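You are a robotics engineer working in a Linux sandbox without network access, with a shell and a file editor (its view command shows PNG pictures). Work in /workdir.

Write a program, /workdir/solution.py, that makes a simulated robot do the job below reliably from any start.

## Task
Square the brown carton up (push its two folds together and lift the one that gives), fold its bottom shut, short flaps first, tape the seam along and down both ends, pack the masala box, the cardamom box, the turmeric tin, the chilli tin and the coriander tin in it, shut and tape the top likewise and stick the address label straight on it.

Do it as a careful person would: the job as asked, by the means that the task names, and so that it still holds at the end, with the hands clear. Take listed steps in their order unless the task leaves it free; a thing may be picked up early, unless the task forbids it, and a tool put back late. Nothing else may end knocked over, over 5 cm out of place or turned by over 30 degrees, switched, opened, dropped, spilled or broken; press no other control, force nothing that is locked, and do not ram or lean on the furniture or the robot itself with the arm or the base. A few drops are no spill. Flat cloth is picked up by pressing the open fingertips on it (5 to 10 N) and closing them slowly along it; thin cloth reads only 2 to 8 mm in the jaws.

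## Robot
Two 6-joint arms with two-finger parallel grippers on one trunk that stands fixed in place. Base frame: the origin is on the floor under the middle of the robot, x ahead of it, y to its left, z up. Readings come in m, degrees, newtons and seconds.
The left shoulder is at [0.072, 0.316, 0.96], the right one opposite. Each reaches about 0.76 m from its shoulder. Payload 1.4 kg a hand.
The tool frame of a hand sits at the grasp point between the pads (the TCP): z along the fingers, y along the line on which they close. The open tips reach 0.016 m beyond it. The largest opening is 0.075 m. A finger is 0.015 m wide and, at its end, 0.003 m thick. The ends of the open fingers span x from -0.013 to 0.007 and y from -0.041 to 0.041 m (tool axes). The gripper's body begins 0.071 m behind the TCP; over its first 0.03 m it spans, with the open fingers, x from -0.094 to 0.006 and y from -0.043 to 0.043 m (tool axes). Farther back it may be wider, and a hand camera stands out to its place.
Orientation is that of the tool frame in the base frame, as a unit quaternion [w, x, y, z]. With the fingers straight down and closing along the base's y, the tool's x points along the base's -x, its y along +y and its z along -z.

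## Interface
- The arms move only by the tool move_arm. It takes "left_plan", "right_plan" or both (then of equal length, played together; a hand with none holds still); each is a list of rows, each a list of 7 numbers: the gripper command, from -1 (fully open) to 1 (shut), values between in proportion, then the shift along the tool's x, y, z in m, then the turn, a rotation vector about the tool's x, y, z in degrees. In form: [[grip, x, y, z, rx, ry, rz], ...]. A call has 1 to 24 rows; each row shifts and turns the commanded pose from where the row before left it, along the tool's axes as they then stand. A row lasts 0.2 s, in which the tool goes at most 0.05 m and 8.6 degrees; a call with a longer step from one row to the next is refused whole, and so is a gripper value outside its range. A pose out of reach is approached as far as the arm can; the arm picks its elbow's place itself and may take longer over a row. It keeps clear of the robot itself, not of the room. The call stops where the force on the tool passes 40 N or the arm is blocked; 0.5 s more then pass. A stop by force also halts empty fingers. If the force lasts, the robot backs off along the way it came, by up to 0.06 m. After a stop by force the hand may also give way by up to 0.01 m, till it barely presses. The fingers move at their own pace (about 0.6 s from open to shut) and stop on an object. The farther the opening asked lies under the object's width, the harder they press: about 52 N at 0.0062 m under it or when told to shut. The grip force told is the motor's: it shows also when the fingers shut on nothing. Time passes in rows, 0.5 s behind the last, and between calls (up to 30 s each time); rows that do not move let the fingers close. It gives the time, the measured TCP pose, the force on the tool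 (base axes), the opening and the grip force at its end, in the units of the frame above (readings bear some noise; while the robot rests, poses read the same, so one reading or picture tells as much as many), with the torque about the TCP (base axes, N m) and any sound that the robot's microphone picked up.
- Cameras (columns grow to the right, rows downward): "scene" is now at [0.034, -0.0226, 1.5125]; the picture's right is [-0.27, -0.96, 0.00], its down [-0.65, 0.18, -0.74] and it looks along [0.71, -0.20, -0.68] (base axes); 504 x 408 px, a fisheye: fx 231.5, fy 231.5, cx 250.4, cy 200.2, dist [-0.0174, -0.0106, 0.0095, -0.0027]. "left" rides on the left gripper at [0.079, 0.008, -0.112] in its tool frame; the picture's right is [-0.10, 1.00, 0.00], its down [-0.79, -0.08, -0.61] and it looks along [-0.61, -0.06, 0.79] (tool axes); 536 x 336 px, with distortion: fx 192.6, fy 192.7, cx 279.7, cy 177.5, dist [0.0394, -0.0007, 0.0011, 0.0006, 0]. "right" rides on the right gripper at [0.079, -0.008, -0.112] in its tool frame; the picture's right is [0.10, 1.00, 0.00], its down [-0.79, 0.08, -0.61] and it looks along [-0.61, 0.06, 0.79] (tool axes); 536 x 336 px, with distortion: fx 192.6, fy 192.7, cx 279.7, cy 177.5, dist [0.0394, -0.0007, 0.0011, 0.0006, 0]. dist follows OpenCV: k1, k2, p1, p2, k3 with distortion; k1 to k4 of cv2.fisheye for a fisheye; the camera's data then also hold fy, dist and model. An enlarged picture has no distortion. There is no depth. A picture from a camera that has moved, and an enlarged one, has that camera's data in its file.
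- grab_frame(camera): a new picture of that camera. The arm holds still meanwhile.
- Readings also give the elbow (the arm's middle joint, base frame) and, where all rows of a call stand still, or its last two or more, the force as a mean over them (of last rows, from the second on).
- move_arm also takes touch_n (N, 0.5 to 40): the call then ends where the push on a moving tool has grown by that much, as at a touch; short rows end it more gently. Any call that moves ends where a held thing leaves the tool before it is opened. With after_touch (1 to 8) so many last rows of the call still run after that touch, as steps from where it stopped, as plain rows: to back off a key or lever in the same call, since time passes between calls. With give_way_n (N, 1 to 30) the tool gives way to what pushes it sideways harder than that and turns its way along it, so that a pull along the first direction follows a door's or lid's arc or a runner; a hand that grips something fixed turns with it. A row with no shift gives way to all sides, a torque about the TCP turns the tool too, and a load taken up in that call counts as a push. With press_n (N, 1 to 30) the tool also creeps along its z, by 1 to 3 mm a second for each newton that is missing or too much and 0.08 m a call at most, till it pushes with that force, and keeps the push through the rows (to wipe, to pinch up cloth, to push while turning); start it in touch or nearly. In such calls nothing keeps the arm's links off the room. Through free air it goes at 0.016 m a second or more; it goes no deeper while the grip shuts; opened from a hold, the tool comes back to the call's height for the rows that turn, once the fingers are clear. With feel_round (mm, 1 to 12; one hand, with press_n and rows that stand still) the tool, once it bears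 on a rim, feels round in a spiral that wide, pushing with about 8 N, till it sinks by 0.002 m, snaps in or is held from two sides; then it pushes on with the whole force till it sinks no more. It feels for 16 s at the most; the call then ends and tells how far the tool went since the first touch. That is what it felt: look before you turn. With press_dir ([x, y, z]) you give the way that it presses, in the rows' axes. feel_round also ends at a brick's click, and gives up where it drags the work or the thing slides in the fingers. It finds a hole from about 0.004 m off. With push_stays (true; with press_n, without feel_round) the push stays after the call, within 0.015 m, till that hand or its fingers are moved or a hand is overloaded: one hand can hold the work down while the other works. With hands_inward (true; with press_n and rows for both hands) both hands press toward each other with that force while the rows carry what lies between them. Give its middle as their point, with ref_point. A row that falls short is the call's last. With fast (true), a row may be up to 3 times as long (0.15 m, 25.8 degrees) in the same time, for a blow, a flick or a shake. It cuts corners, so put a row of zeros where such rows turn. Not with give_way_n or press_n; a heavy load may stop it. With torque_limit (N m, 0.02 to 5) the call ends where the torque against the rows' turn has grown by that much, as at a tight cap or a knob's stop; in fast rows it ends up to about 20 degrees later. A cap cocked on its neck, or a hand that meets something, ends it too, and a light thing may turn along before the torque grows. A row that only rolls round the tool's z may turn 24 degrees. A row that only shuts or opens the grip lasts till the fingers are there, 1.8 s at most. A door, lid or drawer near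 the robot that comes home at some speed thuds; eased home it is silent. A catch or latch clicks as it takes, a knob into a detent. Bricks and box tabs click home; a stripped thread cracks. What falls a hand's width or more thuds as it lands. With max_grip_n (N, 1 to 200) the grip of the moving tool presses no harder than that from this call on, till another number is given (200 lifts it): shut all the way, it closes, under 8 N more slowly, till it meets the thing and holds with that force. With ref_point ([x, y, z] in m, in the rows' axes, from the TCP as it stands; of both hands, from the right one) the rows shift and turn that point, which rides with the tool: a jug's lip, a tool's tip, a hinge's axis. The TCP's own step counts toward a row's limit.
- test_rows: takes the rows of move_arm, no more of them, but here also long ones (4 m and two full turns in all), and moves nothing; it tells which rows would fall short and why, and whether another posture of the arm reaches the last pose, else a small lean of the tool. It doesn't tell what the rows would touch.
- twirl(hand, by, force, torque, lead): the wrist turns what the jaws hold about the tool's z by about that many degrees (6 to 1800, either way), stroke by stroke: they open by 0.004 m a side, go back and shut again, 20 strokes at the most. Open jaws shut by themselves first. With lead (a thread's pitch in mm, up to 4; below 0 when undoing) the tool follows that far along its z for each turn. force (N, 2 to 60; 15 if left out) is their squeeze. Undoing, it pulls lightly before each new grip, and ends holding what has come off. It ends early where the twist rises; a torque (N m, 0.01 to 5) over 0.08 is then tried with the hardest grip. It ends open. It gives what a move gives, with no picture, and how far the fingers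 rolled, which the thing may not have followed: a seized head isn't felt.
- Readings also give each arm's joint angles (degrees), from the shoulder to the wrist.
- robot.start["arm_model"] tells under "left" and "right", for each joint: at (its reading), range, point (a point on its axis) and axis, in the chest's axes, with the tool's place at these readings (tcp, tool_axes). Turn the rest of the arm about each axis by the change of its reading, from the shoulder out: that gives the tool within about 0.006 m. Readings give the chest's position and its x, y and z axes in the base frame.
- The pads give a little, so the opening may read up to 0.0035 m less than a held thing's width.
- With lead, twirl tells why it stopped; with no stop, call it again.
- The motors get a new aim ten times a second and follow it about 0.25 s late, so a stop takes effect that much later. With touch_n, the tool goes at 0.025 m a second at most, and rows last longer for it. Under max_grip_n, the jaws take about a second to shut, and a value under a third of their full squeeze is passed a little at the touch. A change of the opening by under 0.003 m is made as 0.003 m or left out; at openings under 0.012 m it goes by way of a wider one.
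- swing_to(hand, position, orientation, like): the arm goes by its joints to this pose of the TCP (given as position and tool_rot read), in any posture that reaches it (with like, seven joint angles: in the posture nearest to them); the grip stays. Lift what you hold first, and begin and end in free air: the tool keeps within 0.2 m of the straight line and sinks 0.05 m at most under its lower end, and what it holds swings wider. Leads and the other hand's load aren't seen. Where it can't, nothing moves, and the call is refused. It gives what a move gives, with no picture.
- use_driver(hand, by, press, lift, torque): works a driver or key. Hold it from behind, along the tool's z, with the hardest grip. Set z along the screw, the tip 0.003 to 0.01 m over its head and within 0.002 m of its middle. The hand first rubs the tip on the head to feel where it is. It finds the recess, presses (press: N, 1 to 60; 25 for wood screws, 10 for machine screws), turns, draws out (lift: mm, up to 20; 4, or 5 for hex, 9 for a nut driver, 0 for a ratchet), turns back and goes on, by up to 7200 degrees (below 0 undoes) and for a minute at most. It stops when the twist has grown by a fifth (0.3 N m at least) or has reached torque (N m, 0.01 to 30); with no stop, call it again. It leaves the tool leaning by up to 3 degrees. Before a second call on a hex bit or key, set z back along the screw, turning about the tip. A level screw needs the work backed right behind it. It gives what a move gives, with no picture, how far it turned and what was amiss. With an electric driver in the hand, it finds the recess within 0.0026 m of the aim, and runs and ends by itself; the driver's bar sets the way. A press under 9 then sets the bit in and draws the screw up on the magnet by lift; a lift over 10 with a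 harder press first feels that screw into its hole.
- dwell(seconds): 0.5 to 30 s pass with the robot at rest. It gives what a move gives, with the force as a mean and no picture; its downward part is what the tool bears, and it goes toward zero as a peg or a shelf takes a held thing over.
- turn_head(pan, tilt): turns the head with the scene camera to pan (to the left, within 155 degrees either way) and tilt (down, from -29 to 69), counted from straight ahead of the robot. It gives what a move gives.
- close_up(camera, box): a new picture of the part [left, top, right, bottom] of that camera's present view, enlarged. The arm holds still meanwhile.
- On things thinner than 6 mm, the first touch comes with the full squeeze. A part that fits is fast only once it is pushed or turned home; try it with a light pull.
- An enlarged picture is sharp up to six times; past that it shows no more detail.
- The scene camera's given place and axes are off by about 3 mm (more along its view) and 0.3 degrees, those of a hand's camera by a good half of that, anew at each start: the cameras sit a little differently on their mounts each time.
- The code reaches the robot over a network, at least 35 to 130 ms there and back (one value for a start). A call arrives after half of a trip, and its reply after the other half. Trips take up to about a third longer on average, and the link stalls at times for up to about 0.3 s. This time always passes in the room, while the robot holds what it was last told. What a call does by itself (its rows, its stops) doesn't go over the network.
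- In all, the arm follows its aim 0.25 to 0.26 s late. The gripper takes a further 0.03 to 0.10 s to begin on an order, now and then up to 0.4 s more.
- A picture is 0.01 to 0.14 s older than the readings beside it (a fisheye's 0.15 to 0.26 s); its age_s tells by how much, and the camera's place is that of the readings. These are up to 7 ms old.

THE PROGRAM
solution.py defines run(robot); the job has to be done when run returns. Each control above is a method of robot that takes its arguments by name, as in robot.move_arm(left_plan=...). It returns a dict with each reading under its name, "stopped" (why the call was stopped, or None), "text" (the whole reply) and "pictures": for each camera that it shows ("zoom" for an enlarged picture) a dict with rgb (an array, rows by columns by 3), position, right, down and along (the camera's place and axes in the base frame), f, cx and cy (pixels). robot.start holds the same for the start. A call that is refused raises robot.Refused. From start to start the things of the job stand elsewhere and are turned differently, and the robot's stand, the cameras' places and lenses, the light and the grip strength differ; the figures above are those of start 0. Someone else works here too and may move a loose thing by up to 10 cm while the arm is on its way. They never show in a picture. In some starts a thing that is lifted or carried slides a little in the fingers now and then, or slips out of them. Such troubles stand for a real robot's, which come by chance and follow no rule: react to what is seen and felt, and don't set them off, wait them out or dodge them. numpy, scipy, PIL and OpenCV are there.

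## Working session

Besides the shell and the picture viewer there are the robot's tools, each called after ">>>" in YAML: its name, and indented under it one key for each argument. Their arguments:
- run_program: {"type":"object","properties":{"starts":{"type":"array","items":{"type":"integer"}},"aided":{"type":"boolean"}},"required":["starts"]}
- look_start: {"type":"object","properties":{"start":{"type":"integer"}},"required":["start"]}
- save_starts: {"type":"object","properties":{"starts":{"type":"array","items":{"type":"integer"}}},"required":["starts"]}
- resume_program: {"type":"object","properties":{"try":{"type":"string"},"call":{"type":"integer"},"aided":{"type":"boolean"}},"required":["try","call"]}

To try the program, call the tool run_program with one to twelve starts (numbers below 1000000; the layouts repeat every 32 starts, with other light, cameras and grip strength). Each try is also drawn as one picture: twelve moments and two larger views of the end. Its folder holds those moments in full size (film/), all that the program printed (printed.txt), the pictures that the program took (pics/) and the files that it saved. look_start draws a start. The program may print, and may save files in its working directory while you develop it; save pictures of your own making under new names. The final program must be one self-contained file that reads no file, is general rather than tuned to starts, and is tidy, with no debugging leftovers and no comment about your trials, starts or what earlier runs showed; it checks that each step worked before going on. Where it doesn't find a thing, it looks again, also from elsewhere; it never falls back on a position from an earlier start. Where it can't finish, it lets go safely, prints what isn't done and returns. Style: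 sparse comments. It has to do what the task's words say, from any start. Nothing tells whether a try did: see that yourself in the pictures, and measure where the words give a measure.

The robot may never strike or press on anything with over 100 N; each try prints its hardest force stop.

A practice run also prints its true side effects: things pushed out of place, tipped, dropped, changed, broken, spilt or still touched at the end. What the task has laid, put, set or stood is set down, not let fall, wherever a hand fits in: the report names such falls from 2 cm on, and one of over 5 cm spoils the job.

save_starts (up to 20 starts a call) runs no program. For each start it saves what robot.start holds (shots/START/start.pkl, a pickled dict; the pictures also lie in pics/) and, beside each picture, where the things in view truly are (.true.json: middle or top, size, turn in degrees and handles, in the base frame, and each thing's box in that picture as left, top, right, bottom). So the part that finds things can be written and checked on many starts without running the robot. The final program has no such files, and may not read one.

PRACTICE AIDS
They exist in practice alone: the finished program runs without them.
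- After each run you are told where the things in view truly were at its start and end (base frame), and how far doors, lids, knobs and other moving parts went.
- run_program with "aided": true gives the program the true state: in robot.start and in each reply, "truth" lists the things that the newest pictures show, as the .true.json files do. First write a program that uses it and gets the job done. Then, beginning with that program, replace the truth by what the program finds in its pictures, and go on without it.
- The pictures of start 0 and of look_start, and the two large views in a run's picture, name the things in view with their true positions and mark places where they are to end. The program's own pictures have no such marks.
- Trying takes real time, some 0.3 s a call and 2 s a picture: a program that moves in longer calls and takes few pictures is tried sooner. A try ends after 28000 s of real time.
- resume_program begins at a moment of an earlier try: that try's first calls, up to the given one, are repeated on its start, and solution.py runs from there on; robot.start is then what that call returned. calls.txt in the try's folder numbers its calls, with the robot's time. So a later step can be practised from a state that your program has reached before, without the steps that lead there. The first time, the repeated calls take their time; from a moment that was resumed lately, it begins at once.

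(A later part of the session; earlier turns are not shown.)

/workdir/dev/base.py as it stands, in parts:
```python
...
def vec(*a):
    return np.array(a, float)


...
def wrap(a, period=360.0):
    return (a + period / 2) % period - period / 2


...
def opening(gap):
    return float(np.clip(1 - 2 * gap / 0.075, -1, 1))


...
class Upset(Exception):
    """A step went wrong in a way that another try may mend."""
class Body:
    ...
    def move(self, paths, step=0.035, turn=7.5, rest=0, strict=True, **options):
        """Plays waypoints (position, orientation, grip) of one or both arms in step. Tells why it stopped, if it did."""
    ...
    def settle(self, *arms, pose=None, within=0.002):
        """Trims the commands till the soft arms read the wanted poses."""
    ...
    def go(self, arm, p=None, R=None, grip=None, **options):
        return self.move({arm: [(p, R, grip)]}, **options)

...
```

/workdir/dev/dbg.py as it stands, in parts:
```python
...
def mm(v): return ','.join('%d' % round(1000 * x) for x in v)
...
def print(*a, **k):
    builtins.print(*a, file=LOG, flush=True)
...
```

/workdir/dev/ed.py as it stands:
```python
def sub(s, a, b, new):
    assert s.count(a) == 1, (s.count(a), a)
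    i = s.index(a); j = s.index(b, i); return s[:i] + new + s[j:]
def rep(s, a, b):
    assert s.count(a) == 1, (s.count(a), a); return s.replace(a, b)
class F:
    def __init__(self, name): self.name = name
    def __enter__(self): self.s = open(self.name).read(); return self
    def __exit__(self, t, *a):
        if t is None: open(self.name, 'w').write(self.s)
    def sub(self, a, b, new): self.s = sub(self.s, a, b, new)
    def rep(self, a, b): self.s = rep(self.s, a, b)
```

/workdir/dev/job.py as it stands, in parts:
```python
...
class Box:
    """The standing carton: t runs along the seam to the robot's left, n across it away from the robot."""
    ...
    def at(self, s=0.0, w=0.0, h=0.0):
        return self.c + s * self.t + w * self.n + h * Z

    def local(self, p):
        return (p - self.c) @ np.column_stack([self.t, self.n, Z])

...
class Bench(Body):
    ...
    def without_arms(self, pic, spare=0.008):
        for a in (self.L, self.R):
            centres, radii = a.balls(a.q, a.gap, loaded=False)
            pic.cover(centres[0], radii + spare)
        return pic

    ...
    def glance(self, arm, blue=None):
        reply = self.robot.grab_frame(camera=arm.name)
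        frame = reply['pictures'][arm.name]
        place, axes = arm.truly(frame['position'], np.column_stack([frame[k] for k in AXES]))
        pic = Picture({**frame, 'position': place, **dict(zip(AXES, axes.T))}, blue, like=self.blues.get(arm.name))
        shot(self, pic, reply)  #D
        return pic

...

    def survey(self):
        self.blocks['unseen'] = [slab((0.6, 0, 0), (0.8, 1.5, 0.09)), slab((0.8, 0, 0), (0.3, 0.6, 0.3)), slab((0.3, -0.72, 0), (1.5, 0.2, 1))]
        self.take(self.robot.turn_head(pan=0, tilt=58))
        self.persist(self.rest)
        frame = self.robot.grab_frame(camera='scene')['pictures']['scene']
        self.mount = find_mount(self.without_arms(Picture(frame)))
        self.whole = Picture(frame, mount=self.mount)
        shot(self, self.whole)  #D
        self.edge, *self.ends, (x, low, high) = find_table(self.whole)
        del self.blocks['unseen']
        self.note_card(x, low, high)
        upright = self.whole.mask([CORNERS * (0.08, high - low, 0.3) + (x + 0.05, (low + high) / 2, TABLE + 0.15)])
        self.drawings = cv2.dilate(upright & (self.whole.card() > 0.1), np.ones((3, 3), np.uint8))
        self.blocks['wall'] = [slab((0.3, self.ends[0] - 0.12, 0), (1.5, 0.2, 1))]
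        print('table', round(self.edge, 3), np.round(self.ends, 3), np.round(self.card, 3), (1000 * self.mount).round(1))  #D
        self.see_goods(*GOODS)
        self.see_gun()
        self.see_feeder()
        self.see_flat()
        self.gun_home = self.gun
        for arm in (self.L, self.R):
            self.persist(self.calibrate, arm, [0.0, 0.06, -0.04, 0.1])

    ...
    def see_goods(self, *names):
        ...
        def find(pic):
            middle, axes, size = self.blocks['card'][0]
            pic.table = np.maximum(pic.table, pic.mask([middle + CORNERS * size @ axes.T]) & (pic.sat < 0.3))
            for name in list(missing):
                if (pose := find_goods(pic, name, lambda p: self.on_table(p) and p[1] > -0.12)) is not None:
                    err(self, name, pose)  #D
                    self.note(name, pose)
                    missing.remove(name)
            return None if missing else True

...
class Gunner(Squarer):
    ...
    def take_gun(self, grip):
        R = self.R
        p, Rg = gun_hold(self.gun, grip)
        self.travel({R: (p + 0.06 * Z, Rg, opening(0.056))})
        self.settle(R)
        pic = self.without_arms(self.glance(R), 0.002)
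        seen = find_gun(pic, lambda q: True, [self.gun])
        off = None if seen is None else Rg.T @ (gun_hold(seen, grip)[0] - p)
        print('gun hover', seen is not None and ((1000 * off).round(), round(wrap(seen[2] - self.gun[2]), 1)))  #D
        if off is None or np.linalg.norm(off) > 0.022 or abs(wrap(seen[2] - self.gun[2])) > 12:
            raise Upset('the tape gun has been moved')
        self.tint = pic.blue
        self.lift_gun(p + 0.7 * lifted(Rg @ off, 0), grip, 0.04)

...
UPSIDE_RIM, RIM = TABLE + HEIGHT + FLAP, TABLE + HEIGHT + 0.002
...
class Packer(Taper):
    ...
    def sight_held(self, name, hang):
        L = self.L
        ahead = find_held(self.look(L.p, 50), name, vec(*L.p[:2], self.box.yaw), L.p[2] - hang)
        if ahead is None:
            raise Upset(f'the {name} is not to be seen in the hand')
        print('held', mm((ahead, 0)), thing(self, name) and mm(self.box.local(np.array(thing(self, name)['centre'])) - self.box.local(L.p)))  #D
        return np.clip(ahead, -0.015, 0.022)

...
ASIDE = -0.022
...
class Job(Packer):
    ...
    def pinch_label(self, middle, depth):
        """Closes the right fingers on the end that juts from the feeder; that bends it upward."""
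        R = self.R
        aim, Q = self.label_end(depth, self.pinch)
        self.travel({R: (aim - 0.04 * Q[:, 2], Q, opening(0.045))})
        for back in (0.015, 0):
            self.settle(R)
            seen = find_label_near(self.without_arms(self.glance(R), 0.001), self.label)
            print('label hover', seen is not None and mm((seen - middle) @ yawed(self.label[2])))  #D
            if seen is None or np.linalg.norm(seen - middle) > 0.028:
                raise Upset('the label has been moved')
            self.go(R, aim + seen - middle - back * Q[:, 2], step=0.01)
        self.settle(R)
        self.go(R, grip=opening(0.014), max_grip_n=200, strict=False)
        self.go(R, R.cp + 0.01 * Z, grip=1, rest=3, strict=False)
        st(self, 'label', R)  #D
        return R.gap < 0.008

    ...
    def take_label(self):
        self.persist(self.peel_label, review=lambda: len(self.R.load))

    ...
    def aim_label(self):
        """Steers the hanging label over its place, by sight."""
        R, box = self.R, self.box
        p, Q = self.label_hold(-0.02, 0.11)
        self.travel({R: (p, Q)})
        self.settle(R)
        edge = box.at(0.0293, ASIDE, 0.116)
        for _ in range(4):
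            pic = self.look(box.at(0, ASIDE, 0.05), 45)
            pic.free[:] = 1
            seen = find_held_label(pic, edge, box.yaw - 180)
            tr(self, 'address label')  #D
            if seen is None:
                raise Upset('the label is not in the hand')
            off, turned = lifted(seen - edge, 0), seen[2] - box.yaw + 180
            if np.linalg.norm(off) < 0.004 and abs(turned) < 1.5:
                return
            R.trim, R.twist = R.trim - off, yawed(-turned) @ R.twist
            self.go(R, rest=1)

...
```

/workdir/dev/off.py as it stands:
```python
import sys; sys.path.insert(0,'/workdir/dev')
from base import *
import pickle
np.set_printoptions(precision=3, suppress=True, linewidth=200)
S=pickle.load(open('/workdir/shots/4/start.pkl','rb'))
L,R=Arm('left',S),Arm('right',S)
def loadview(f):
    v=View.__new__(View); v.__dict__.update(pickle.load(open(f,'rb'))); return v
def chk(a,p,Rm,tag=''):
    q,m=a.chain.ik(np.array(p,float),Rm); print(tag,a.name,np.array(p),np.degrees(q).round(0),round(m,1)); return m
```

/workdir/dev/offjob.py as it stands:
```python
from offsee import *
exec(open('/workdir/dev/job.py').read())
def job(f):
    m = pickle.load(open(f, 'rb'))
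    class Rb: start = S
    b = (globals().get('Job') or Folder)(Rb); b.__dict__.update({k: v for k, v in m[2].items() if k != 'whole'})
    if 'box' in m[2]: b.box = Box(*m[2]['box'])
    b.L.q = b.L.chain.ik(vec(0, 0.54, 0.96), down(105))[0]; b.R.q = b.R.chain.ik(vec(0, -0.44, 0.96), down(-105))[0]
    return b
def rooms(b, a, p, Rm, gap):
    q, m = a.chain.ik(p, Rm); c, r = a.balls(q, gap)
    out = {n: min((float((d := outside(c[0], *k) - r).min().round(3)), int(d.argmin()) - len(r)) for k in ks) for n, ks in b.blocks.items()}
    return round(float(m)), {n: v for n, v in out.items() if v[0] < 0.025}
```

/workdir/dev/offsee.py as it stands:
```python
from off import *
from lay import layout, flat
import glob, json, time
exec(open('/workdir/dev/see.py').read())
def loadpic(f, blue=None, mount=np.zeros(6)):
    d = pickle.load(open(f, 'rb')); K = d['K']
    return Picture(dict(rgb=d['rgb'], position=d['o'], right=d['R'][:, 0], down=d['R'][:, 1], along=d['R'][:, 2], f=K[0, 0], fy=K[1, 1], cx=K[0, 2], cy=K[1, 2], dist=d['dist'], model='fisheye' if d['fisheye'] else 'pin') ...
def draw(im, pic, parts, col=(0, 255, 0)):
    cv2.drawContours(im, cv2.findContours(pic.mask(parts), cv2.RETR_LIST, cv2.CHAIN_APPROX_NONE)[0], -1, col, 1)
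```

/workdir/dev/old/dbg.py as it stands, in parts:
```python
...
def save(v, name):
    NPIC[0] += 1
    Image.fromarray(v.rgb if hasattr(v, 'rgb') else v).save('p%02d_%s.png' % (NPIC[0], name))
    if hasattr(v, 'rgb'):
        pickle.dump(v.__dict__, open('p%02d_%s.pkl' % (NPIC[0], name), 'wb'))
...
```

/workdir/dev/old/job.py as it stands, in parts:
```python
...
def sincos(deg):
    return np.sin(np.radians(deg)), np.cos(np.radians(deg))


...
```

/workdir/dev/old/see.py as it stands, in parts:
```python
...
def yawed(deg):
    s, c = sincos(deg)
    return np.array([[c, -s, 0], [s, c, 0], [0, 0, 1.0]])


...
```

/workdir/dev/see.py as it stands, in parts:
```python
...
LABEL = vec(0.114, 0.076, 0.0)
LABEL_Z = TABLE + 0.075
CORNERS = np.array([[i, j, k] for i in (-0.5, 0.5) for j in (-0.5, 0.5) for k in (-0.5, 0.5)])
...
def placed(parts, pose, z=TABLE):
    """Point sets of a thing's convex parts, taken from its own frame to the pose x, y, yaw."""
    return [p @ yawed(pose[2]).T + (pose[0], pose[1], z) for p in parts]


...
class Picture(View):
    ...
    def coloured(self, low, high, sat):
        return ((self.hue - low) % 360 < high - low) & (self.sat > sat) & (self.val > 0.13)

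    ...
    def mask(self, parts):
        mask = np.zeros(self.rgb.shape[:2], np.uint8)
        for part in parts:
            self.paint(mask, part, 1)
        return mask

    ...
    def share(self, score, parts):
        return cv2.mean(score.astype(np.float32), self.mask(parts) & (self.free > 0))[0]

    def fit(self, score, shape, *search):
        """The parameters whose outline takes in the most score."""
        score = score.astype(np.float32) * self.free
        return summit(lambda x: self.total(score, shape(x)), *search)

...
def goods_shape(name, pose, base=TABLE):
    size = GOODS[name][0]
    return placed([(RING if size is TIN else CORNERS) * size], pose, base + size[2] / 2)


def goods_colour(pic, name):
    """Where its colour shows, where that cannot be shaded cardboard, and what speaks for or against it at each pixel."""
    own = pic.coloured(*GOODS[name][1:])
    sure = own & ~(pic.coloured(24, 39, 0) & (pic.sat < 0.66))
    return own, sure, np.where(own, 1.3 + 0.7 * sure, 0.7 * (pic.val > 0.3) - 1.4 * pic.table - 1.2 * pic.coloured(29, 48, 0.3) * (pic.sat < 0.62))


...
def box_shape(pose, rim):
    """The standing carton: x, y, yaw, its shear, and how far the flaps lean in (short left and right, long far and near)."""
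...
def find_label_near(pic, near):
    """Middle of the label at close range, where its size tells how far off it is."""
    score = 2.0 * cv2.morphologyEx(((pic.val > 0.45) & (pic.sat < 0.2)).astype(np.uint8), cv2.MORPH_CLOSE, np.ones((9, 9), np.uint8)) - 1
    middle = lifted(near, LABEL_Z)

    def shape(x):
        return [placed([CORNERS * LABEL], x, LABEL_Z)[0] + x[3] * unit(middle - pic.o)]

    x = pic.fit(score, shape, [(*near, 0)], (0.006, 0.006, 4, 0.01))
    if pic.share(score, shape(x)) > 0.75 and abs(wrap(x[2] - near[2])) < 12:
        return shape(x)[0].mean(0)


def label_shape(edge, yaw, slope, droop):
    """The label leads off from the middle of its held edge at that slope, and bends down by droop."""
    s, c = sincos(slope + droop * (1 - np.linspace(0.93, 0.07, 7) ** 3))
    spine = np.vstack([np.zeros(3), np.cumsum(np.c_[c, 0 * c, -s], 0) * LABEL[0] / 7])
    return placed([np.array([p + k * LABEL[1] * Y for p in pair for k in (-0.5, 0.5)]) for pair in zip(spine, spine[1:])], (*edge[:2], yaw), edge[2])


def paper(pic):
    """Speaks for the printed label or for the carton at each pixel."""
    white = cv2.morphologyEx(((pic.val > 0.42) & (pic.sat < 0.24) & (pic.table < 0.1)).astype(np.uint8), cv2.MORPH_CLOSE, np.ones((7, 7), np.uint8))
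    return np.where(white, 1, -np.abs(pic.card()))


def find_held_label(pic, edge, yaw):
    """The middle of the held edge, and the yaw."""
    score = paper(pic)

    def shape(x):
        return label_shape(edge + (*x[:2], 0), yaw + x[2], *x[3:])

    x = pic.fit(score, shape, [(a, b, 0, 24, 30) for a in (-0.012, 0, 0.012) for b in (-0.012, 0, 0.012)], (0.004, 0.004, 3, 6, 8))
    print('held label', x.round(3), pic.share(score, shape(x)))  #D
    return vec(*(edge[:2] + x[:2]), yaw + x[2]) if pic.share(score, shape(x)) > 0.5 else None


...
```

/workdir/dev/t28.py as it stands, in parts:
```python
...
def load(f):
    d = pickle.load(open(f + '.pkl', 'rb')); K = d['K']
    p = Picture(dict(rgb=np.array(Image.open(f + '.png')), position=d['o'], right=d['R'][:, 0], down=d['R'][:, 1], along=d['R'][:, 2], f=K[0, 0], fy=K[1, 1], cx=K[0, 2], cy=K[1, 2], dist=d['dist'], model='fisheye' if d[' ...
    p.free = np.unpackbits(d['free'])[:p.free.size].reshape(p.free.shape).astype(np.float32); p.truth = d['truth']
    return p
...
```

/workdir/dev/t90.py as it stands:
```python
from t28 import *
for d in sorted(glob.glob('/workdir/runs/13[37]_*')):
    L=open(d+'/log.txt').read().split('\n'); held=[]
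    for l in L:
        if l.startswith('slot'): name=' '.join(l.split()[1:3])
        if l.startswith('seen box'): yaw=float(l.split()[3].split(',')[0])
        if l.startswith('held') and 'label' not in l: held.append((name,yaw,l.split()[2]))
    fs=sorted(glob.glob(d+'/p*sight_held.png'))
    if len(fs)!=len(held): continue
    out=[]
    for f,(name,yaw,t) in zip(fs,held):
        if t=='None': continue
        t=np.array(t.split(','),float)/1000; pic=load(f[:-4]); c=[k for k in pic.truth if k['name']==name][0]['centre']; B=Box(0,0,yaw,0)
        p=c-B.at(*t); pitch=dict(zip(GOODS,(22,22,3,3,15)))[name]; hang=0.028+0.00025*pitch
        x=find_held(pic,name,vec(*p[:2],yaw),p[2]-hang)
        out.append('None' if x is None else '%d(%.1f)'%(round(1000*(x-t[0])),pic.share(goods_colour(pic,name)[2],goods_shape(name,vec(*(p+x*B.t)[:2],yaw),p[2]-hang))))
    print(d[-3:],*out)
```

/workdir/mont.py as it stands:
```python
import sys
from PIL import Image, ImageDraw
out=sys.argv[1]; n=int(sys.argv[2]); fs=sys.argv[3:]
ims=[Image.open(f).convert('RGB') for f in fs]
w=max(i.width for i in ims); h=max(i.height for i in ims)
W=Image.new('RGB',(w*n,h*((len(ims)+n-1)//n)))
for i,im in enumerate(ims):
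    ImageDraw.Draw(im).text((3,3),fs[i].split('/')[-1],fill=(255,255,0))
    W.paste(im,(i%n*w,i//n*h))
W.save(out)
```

View /tmp/m.png

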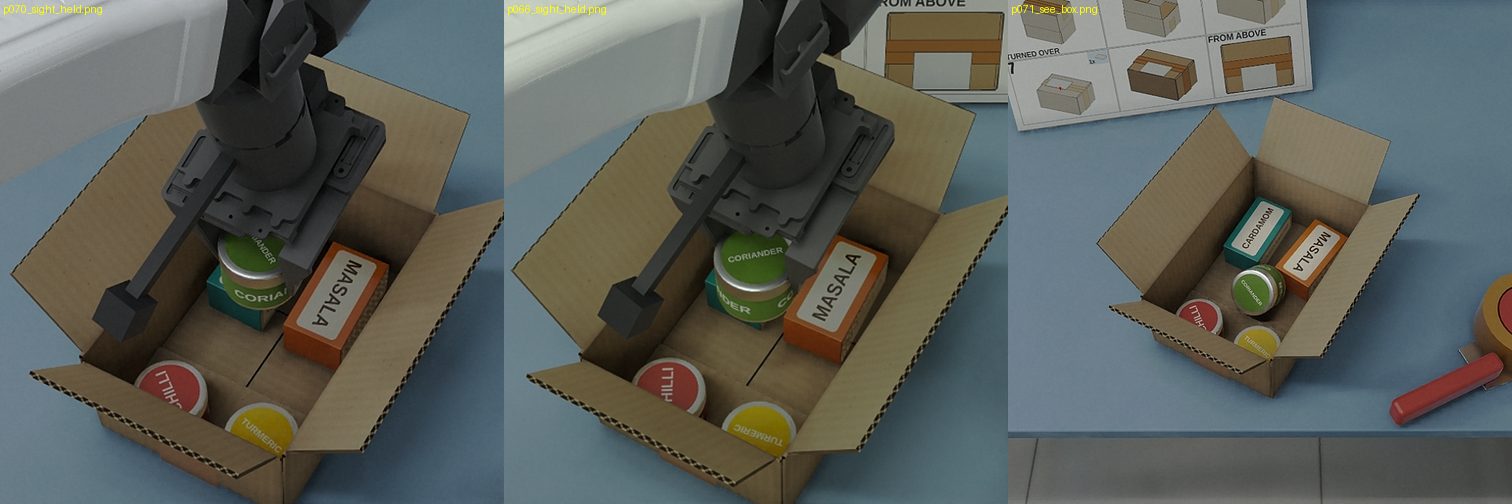

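```bash
cd /workdir; python3 mont.py /tmp/m.png 3 runs/138_start125/p00[23]*.png $(ls runs/137_start122/*sight_held.png | head -1); grep -h 'label hover' runs/13[37]_*/log.txt | cut -d' ' -f3 | paste - - | paste -s -d'|'; grep -h ' label r' runs/13[37]_*/log.txt | awk '{print $NF}' | paste -s
```

```text
1,0,-1	1,1,-1|-4,2,-3	-4,2,-3|4,-1,-8	5,0,-8|0,2,-10	-1,2,-10|2,-4,-6	2,-1,-4|2,-1,-4	3,-1,-3|5,6,2	5,4,1|-3,-1,-3	-2,0,-2|-3,7,-2	-5,5,-2|-1,1,-3	0,2,-3|1,2,-7	1,3,-6|-1,-1,-2	-1,-1,-2|-1,4,-1	0,4,-2|-1,0,-4	-1,2,-4|1,1,-6	2,1,-6|0,-2,-4	0,-2,-4
0.3	0.4	0.2	0.2	0.4	0.3	0.2	0.3	0.0	0.0	6.1	0.4	0.2	0.3	1.4	0.3
```

View /tmp/m.png

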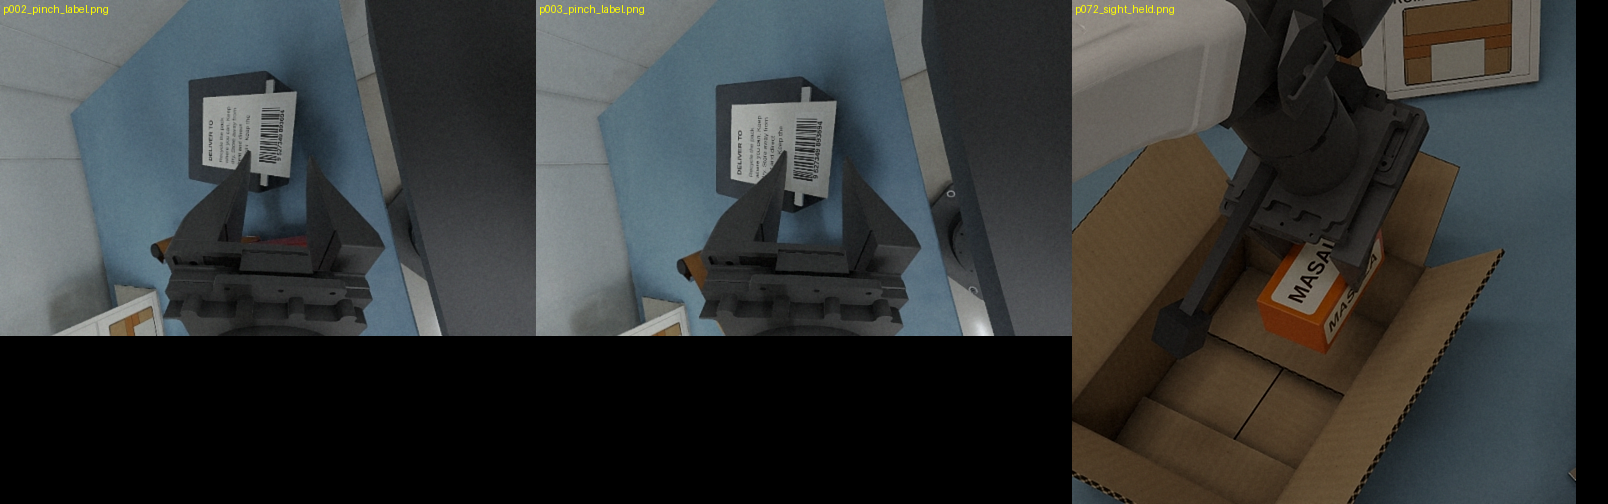

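```bash
cd /workdir/dev; cat > t91.py <<'EOF'
from t28 import *
for d in sorted(glob.glob('/workdir/runs/13[378]_*')):
    out=[]
    for f in sorted(glob.glob(d+'/p*pinch_label.png'))[:1]:
        pic=load(f[:-4]); t=[k for k in pic.truth if k['name']=='address label'][0]; pose=vec(*t['centre'][:2],t['yaw']+90)
        m=(pic.mask(placed([CORNERS*LABEL*0.85],pose,LABEL_Z))>0)&(pic.free>0); fm=(pic.mask(placed([CORNERS*(0.012,0.09,0)+0.075*X],pose,LABEL_Z))>0)&(pic.free>0)
        out.append('label val %s sat %s feeder %s'%(np.percentile(pic.val[m],(30,50,90)).round(2),np.percentile(pic.sat[m],(50,90)).round(2),np.percentile(pic.val[fm],(50,)).round(2)))
    for f in sorted(glob.glob(d+'/p*sight_held.png'))[:1]:
        pic=load(f[:-4]); t=[k for k in pic.truth if k['name']=='masala box'][0]
        m=pic.mask(goods_shape('masala box',vec(*t['centre'][:2],t['yaw']),t['centre'][2]-0.018)); o=cv2.dilate(m,np.ones((15,15),np.uint8))==0
        own,sure,_=goods_colour(pic,'masala box')
        a,b=sure&(m>0),sure&o
        out.append('in %d h%s s%s v%s'%(a.sum(),*(np.percentile(k[a],(10,50,90)).round(2 - 2*(k is pic.hue)) for k in (pic.hue,pic.sat,pic.val))))
        out.append('out %d'%b.sum()+(' h%s s%s v%s'%tuple(np.percentile(k[b],(10,50,90)).round(2- 2*(k is pic.hue)) for k in (pic.hue,pic.sat,pic.val)) if b.sum()>300 else ''))
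    if out: print(d[-3:],*out)
EOF
python3 t91.py
```

```text
111 in 2330 h[24. 27. 28.] s[0.71 0.8  0.85] v[0.29 0.43 0.44] out 16
112 in 3294 h[21. 23. 28.] s[0.73 0.84 0.97] v[0.28 0.43 0.46] out 615 h[26. 27. 27.] s[0.66 0.67 0.68] v[0.35 0.36 0.36]
113 label val [0.55 0.6  0.64] sat [0.06 0.07] feeder [0.23] in 3658 h[22. 23. 28.] s[0.73 0.85 0.98] v[0.26 0.42 0.46] out 1863 h[24. 26. 27.] s[0.64 0.69 0.71] v[0.28 0.34 0.36]
115 label val [0.58 0.65 0.68] sat [0.09 0.1 ] feeder [0.45] in 3997 h[21. 23. 27.] s[0.72 0.86 0.98] v[0.28 0.45 0.48] out 2009 h[24. 26. 27.] s[0.62 0.71 0.73] v[0.19 0.34 0.35]
116 label val [0.55 0.59 0.63] sat [0.05 0.06] feeder [0.45] in 3747 h[22. 23. 27.] s[0.71 0.86 0.98] v[0.29 0.44 0.48] out 1732 h[25. 26. 27.] s[0.67 0.71 0.73] v[0.31 0.35 0.36]
117 label val [0.51 0.56 0.61] sat [0.02 0.03] feeder [0.45] in 4117 h[23. 27. 28.] s[0.72 0.82 0.9 ] v[0.35 0.46 0.49] out 133
118 label val [0.54 0.59 0.65] sat [0.04 0.05] feeder [0.43] in 3063 h[23. 26. 28.] s[0.73 0.84 0.96] v[0.32 0.46 0.47] out 1591 h[26. 27. 28.] s[0.67 0.7  0.72] v[0.29 0.33 0.34]
119 label val [0.54 0.59 0.63] sat [0.02 0.05] feeder [0.39] in 2758 h[23. 26. 27.] s[0.69 0.8  0.89] v[0.29 0.44 0.45] out 781 h[26. 28. 29.] s[0.66 0.67 0.75] v[0.25 0.34 0.36]
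120 label val [0.52 0.55 0.59] sat [0.03 0.04] feeder [0.23] in 3335 h[21. 23. 28.] s[0.73 0.85 0.98] v[0.3  0.45 0.5 ] out 1119 h[25. 26. 27.] s[0.67 0.7  0.72] v[0.32 0.37 0.37]
121 label val [0.55 0.6  0.64] sat [0.05 0.06] feeder [0.42] in 3448 h[22. 23. 28.] s[0.72 0.84 0.97] v[0.32 0.42 0.45] out 1444 h[25. 26. 27.] s[0.66 0.68 0.69] v[0.31 0.34 0.36]
122 label val [0.57 0.61 0.65] sat [0.09 0.09] feeder [0.4] in 3727 h[19. 21. 25.] s[0.71 0.89 0.98] v[0.28 0.44 0.49] out 2217 h[23. 25. 27.] s[0.6  0.72 0.75] v[0.16 0.33 0.34]
123 label val [0.55 0.62 0.66] sat [0.04 0.06] feeder [0.4] in 2921 h[23. 25. 28.] s[0.73 0.85 0.96] v[0.3  0.42 0.44] out 1509 h[27. 28. 29.] s[0.67 0.7  0.72] v[0.31 0.34 0.35]
125 in 3984 h[21. 23. 26.] s[0.68 0.83 0.98] v[0.31 0.47 0.49] out 985 h[22. 24. 26.] s[0.5  0.68 0.72] v[0.27 0.32 0.34]
127 label val [0.57 0.62 0.66] sat [0.08 0.09] feeder [0.45] in 3850 h[20. 21. 25.] s[0.71 0.87 0.98] v[0.31 0.48 0.51] out 1918 h[23. 25. 26.] s[0.59 0.71 0.74] v[0.27 0.35 0.36]
128 label val [0.56 0.61 0.65] sat [0.04 0.05] feeder [0.36] in 3744 h[22. 23. 28.] s[0.74 0.86 0.99] v[0.3  0.45 0.49] out 1616 h[23. 26. 27.] s[0.52 0.7  0.72] v[0.27 0.35 0.37]
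129 label val [0.55 0.61 0.65] sat [0.05 0.06] feeder [0.25] in 4230 h[21. 24. 25.] s[0.69 0.84 0.88] v[0.3  0.47 0.49] out 1261 h[23. 25. 27.] s[0.51 0.7  0.73] v[0.27 0.35 0.36]
131 label val [0.55 0.61 0.65] sat [0.04 0.05] feeder [0.44] in 3618 h[22. 23. 28.] s[0.7  0.82 0.97] v[0.31 0.43 0.46] out 2
132 label val [0.54 0.59 0.63] sat [0.02 0.03] feeder [0.45] in 2255 h[24. 27. 28.] s[0.78 0.83 0.9 ] v[0.32 0.41 0.42] out 85
133 label val [0.58 0.62 0.66] sat [0.07 0.08] feeder [0.45] in 4058 h[20. 21. 26.] s[0.73 0.87 0.98] v[0.3  0.45 0.49] out 2051 h[24. 25. 26.] s[0.66 0.7  0.72] v[0.28 0.35 0.35]
125 label val [0.47 0.53 0.6 ] sat [0.06 0.06] feeder [0.23]
```

```bash
cd /workdir/dev; cat > t92.py <<'EOF'
from t28 import *
ims=[]
for s in (122,133):
    f=sorted(glob.glob(f'/workdir/runs/137_start{s}/p*sight_held.png'))[0]
    pic=load(f[:-4]); t=[k for k in pic.truth if k['name']=='masala box'][0]; print(t.get('tilt'))
    own,sure,_=goods_colour(pic,'masala box'); im=(pic.rgb*(0.9+0.6*pic.free[...,None])).clip(0,255).astype(np.uint8); im[own]=(0,0,255); im[sure]=(255,0,0)
    draw(im,pic,goods_shape('masala box',vec(*t['centre'][:2],t['yaw']),t['centre'][2]-0.018)); ims.append(im)
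Image.fromarray(np.hstack(ims)).save('/tmp/m.png')
EOF
python3 t92.py
```

```text
9
8
```

View /tmp/m.png

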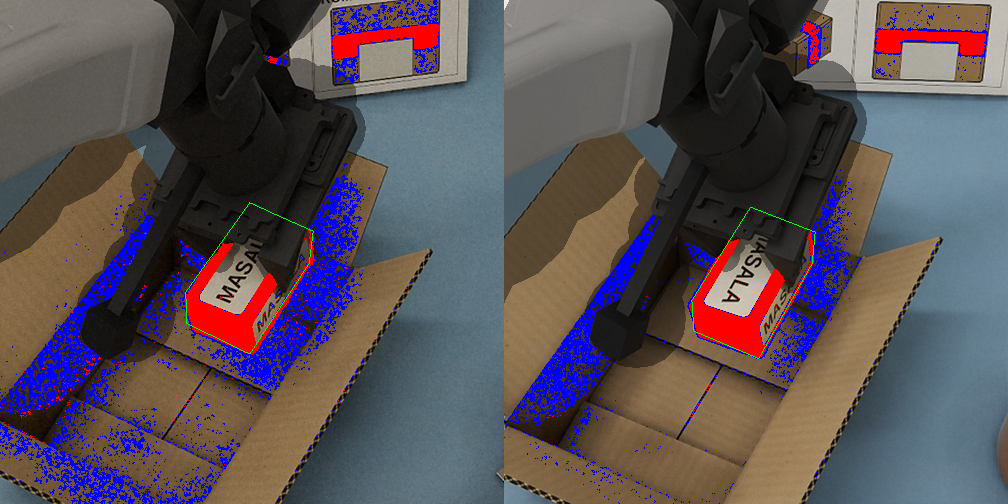

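```bash
cd /workdir/dev; python3 - <<'EOF'
from ed import *
with F('see.py') as f:
    f.rep("1.2 * pic.coloured(29, 48, 0.3)","1.2 * pic.coloured(23, 48, 0.3)")
    f.rep("((pic.val > 0.45) & (pic.sat < 0.2))","((pic.val > 0.36) & (pic.sat < 0.18))")
with F('job.py') as f:
    f.sub("        for back in (0.015, 0):\n","        self.settle(R)\n        self.go(R, grip=opening(0.014)","""        self.settle(R)
        seen = find_label_near(self.without_arms(self.glance(R), 0.001), self.label)
        print('label hover', seen is not None and mm((seen - middle) @ yawed(self.label[2])))  #D
        if seen is None or np.linalg.norm(seen - middle) > 0.028:
            raise Upset('the label has been moved')
        self.move({R: [(aim + seen - middle - back * Q[:, 2],) for back in (0.02, 0)]}, step=0.01)
""")
EOF
python3 t90.py | cut -d' ' -f1,2,4 | paste -s; ./upto stick_label 'label peeled carried'
```

```text
110	111 -2(0.8) -1(1.3)	112 0(1.2) 0(1.1)	113 0(1.1) 0(1.2)	114	115 1(1.2) 1(1.1)	116 -1(1.2) -2(0.9)	117 -6(1.1) -1(1.2)	118 -3(1.0) -3(1.2)	119 -3(1.0) -1(1.2)	120 3(1.2) 0(1.0)	138	121 -1(1.2) -1(1.1)	122 1(1.2) -1(1.0)	123 0(1.0) -1(1.3)	125 -1(1.2) 1(1.0)	126	127 2(1.1) -4(0.9)	128 1(1.1) 3(1.2)	129 0(1.3) -2(1.2)	130	131 -2(1.2) -1(1.2)	132 0(0.8) 1(1.3)	133 3(1.1) 0(1.1)
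```

>>> resume_program:
  try: "137_start125"
  call: 659
  aided: true

```text
start 125: the program ran to its end; ended at 1592 s after 68 calls; force stops 0; side effects: none; picture: runs/139_start125/film.png
truly, at the start (base frame, m): brown carton middle [0.298, 0.12, 0.742], turned -76.0 degrees; masala box middle [0.3, 0.31, 0.758], turned 92.0 degrees; brown carton inside top [0.255, 0.109, 0.818], turned -76.0 degrees; cardamom box middle [0.491, 0.519, 0.758], turned 115.0 degrees; turmeric tin middle [0.254, 0.464, 0.76], turned -127.0 degrees; chilli tin middle [0.347, 0.406, 0.76], turned 68.0 degrees; coriander tin middle [0.534, 0.29, 0.76], turned -107.0 degrees; address label middle [0.29, -0.395, 0.815], turned -110.0 degrees; brown carton back bottom flap middle [0.249, -0.047, 0.751], turned to 0.0 degrees (shut 90.0, open 0.0); brown carton back wall middle [0.335, -0.025, 0.751], turned to 178.0 degrees (shut 90.0, open 0.0); brown carton front bottom flap middle [0.212, 0.098, 0.742], turned to 0.0 degrees (shut 90.0, open 0.0); brown carton left bottom flap middle [0.207, 0.133, 0.748], turned to 0.0 degrees (shut 90.0, open 0.0); brown carton left wall middle [0.289, 0.154, 0.748], turned to 2.0 degrees (shut 90.0, open 0.0); brown carton back top flap middle [0.421, -0.003, 0.751], turned to 0.0 degrees (shut 90.0, open 0.0); brown carton front top flap middle [0.384, 0.142, 0.742], turned to 0.0 degrees (shut 90.0, open 0.0); brown carton left top flap middle [0.372, 0.175, 0.748], turned to 0.0 degrees (shut 90.0, open 0.0)
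truly, at the end (base frame, m): brown carton middle [0.413, 0.062, 0.792], turned 34.0 degrees; address label middle [0.473, -0.013, 0.845], turned -55.0 degrees; label feeder middle [0.315, -0.403, 0.777], turned -109.0 degrees
truly, parts that move: brown carton back bottom flap turns from 90 (shut) to 0 (open) degrees: 0 at the start, 0 to 0 on the way, 0 at the end; brown carton back wall turns from 90 (shut) to 0 (open) degrees: 178 at the start, 92.5 to 178 on the way, 92.5 at the end; brown carton front bottom flap turns from 90 (shut) to 0 (open) degrees: 0 at the start, 0 to 0 on the way, 0 at the end; brown carton left bottom flap turns from 90 (shut) to 0 (open) degrees: 0 at the start, 0 to 0 on the way, 0 at the end; brown carton left wall turns from 90 (shut) to 0 (open) degrees: 2 at the start, 2 to 87.5 on the way, 87.5 at the end; brown carton back top flap turns from 90 (shut) to 0 (open) degrees: 0 at the start, 0 to 90.3 on the way, 90.3 at the end; brown carton front top flap turns from 90 (shut) to 0 (open) degrees: 0 at the start, 0 to 90.3 on the way, 90.2 at the end; brown carton left top flap turns from 90 (shut) to 0 (open) degrees: 0 at the start, 0 to 90 on the way, 90 at the end
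```

```bash
cd /workdir; ./lg2 139 125 . 40; rm /tmp/m.png; python3 mont.py /tmp/m.png 3 $(ls runs/139_start125/p*_st.png | head -3) $(ls runs/139_start125/p*aim_label.png | tail -1) $(ls runs/139_start125/p*see_box.png | tail -1)
```

```text
resumed after turn_box 0.0006
pinch (30, 30, -1) 0.42
label hover 0,-1,-2
 label r t1500 249,-377,846 e 5,-7,11 F -5,12,15 gap 1.7
 peeled r t1503 216,-365,935 e 4,-1,-1 F 0,-1,-2 gap 0.7
 carried r t1508 441,-30,952 e 0,-3,-8 F -2,-3,0 gap 0.7
== take_label @676 t=1509 cpu=3
 T: address label 480,-5,920/-54/45
 T: address label 482,-15,921/-55/45
 T: address label 451,0,923/-89/44
 T: address label 461,-14,924/-56/43
 dab l t1538 477,13,860 e 1,-6,14 F -6,6,10 gap 30.4
seen box 459,1 214,0,90,90,90,90 err 3,2 0.0 90
label -3,-19 1.5 0.98
 T: address label 473,-13,845/-55/0 bc 413,62/34
 dab l t1568 426,-18,858 e 5,-6,12 F -5,4,24 gap 30.0
 dab l t1575 453,7,859 e 0,-1,13 F -7,5,19 gap 30.0
 dab l t1583 485,24,860 e 1,-4,14 F -2,2,14 gap 30.0
seen box 458,0 214,0,90,90,90,90 err 2,2 -0.1 90
label -5,-19 1.5 0.98
 T: address label 473,-13,845/-55/0 bc 413,62/34
== stick_label @727 t=1592 cpu=6
```

View /tmp/m.png

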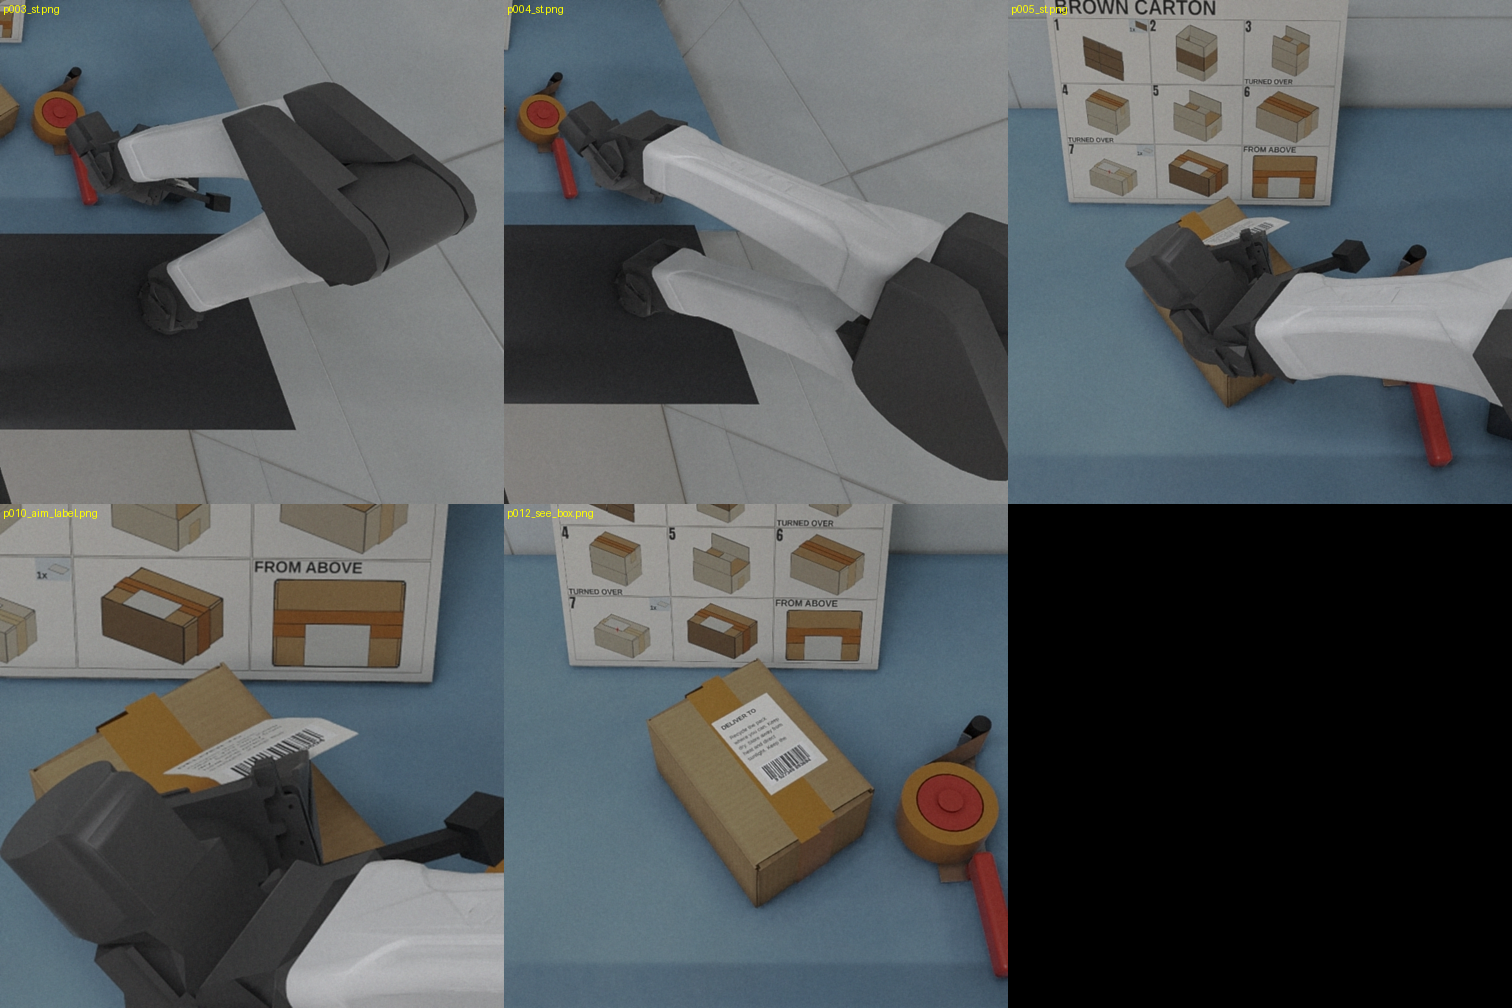

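```bash
cd /workdir/dev; cat > t93.py <<'EOF'
from t28 import *
import builtins
ims=[]
for d in sorted(glob.glob('/workdir/runs/13[379]_*')+glob.glob('/workdir/runs/14*')):
    fs=sorted(glob.glob(d+'/p*aim_label.png')); m=glob.glob(d+'/mark*take_label.pkl')
    if not fs or not m: continue
    box=Box(*pickle.load(open(m[0],'rb'))[2]['box']); edge=box.at(0.0293,ASIDE,0.116); out=[]
    for f in fs:
        pic=load(f[:-4]); pic.free[:]=1; t=[k for k in pic.truth if k['name']=='address label']
        got=[]; find_held_label.__globals__['print']=lambda *a: got.extend(a)
        seen=find_held_label(pic,edge,box.yaw-180); x=got[1]
        out.append('%s/%.0f sl%.0f dr%.0f %.2f'%(mm(box.local(edge+(*x[:2],0))[:2]-(0.0293,ASIDE)),x[2],x[3],x[4],got[2])+(' T%s/%.0f'%(mm(box.local(t[0]['centre'])[:2]-(-0.012,ASIDE)),wrap(t[0]['yaw']+90-box.yaw+180)) if t else ''))
        if d.endswith('139_start125'):
            im=pic.rgb.copy(); draw(im,pic,label_shape(edge+(*x[:2],0),box.yaw-180+x[2],*x[3:])); ims.append(im[100:400,60:440])
    builtins.print(d[-3:],round(box.yaw),' | '.join(out))
Image.fromarray(np.hstack(ims)).save('/tmp/m.png')
EOF
grep -q "def mm" offsee.py || echo "def mm(v): return ','.join('%d' % round(1000 * x) for x in v)" >> offsee.py; python3 t93.py
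```

```text
113 213 3,2/-0 sl19 dr30 0.85 T1,-1/-1
115 207 1,3/-0 sl18 dr30 0.85 T-1,-1/-2
116 212 4,-1/-1 sl18 dr30 0.86 T3,-3/-2
117 215 3,-1/1 sl19 dr30 0.89 T6,-1/0
118 212 6,-1/1 sl18 dr30 0.85 T4,-1/-1 | 0,1/-0 sl19 dr30 0.87 T0,2/-1
119 213 6,-1/1 sl18 dr30 0.84 T6,-1/1 | -2,-21/13 sl17 dr30 0.71 T1,0/-0 | -8,26/-12 sl19 dr30 0.85 T-2,14/-13 | 10,-4/-5 sl18 dr30 0.81 T8,-8/-3
120 215 7,0/0 sl18 dr30 0.86 T5,-3/0 | 2,-1/-0 sl19 dr30 0.85 T0,-4/-1
121 214 4,1/-0 sl18 dr30 0.88 T2,-2/-1 | 2,1/-1 sl18 dr30 0.86 T-2,-2/-1
122 214 2,2/0 sl18 dr30 0.91 T-2,1/0
123 213 0,-2/-0 sl18 dr30 0.90 T-2,-6/-2
127 214 1,3/1 sl19 dr30 0.89 T-1,1/0
128 214 4,3/-0 sl18 dr30 0.87 T4,1/-2 | -1,-1/-1 sl18 dr30 0.86 T-1,-3/-2
129 205 2,4/-0 sl19 dr30 0.87 T5,1/-2 | 2,0/-1 sl19 dr30 0.86 T4,-3/-2
131 210 4,1/1 sl19 dr30 0.84 T2,-1/-0 | -2,2/0 sl18 dr30 0.84 T-3,-1/-0
132 214 6,3/-2 sl19 dr30 0.86 T6,-3/-4 | -4,-4/-1 sl11 dr38 0.84 T-2,-6/-4 | -2,-1/-1 sl19 dr30 0.87 T1,-5/-3 | 4,-1/-0 sl18 dr30 0.83 T4,-2/-3
133 212 6,5/-0 sl19 dr30 0.85 T5,3/-0 | 1,1/0 sl18 dr30 0.85 T0,-2/-0
125 214 -5,11/2 sl21 dr30 0.78 T-1,5/2 | -8,-57/34 sl17 dr30 0.55 T3,-4/1 | -5,40/-35 sl34 dr38 0.73 T20,25/-33 | 27,8/-1 sl20 dr29 0.76 T20,8/0
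```

View /tmp/m.png

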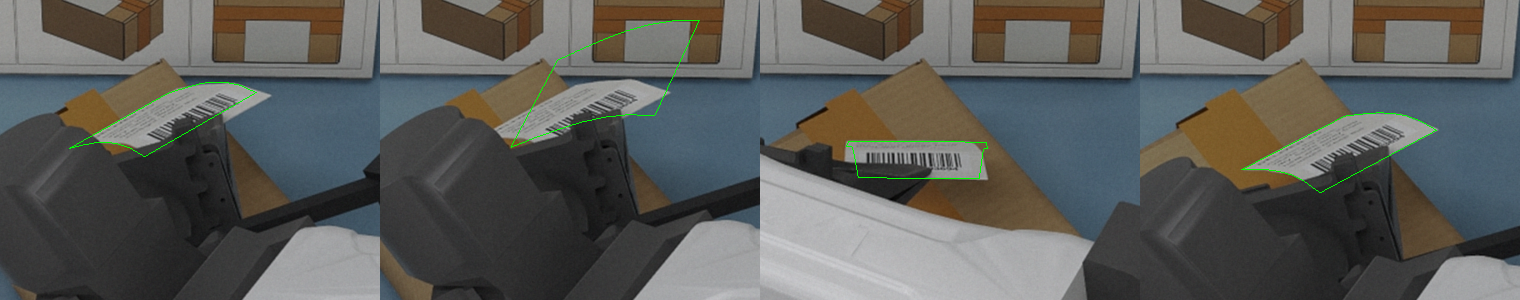

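```bash
cd /workdir/dev; python3 - <<'EOF'
from ed import *
with F('see.py') as f:
    f.sub("def label_shape(","    spine =",'''def label_shape(edge, yaw):
    """The label leads off from the middle of its held edge and droops."""
    s, c = sincos(48 - 30 * np.linspace(0.93, 0.07, 7) ** 3)
''')
    f.rep("""    score = paper(pic)

    def shape(x):
        return label_shape(edge + (*x[:2], 0), yaw + x[2], *x[3:])

    x = pic.fit(score, shape, [(a, b, 0, 24, 30) for a in (-0.012, 0, 0.012) for b in (-0.012, 0, 0.012)], (0.004, 0.004, 3, 6, 8))
""","""    score = paper(pic) - 0.1

    def shape(x):
        return label_shape(edge + (*x[:2], 0), yaw + x[2])

    x = pic.fit(score, shape, [(a, b, 0) for a in (-0.012, 0, 0.012) for b in (-0.012, 0, 0.012)], (0.004, 0.004, 3), 5, 4)
""")
    f.rep("yaw + x[2]) if pic.share(score, shape(x)) > 0.5","yaw + x[2]) if pic.share(score, shape(x)) > 0.4")
with F('job.py') as f:
    f.rep("""            middle, axes, size = self.blocks['card'][0]
            pic.table = np.maximum(pic.table, pic.mask([middle + CORNERS * size @ axes.T]) & (pic.sat < 0.3))
""","""            pic.table = np.maximum(pic.table, self.card_in(pic) & (pic.sat < 0.3))
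""")
    f.rep("    def survey(self):","""    def card_in(self, pic):
        middle, axes, size = self.blocks['card'][0]
        return pic.mask([middle + CORNERS * (size + 0.01) @ axes.T])

    def survey(self):""")
    f.rep("pic.free[:] = 1\n","pic.free[:] = 1 - (self.card_in(pic) > pic.mask(box_shape((*box.c[:2], box.yaw, 0, 90, 90, 90, 90), RIM)))\n")
    f.rep("np.linalg.norm(off) < 0.004 and abs(turned) < 1.5","np.linalg.norm(off) < 0.007 and abs(turned) < 2")
with F('t93.py') as f:
    f.rep("pic.free[:]=1;","b=job(m[0]); pic.free[:]=1 - (b.card_in(pic) > pic.mask(box_shape((*box.c[:2], box.yaw, 0, 90, 90, 90, 90), RIM)));")
    f.rep(" sl%.0f dr%.0f",""); f.rep("x[2],x[3],x[4],","x[2],")
EOF
python3 t93.py
```

```text
113 213 5,2/-0 0.70 T1,-1/-1
115 207 2,3/-1 0.74 T-1,-1/-2
116 212 4,-1/-0 0.76 T3,-3/-2
117 215 5,-2/1 0.77 T6,-1/0
118 212 7,0/-1 0.75 T4,-1/-1 | 2,2/-0 0.74 T0,2/-1
119 213 6,-1/2 0.73 T6,-1/1 | 0,0/1 0.72 T1,0/-0 | -6,25/-12 0.73 T-2,14/-13 | 10,-6/-4 0.72 T8,-8/-3
120 215 8,-1/-0 0.74 T5,-3/0 | 3,-1/-1 0.71 T0,-4/-1
121 214 4,1/-0 0.77 T2,-2/-1 | 2,2/-2 0.75 T-2,-2/-1
122 214 2,2/0 0.79 T-2,1/0
123 213 0,-2/-0 0.80 T-2,-6/-2
127 214 3,3/1 0.74 T-1,1/0
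128 214 4,4/-0 0.77 T4,1/-2 | -2,-1/-1 0.76 T-1,-3/-2
129 205 5,4/-1 0.74 T5,1/-2 | 4,-1/-1 0.74 T4,-3/-2
131 210 5,2/-0 0.73 T2,-1/-0 | -1,0/0 0.74 T-3,-1/-0
132 214 8,2/-2 0.73 T6,-3/-4 | -6,-5/-1 0.76 T-2,-6/-4 | 2,-2/-2 0.73 T1,-5/-3 | 4,-1/0 0.74 T4,-2/-3
133 212 8,5/-1 0.70 T5,3/-0 | 1,1/0 0.77 T0,-2/-0
125 214 2,5/3 0.57 T-1,5/2 | 5,-6/2 0.53 T3,-4/1 | 51,45/133 0.86 T20,25/-33 | 30,8/-1 0.60 T20,8/0
```

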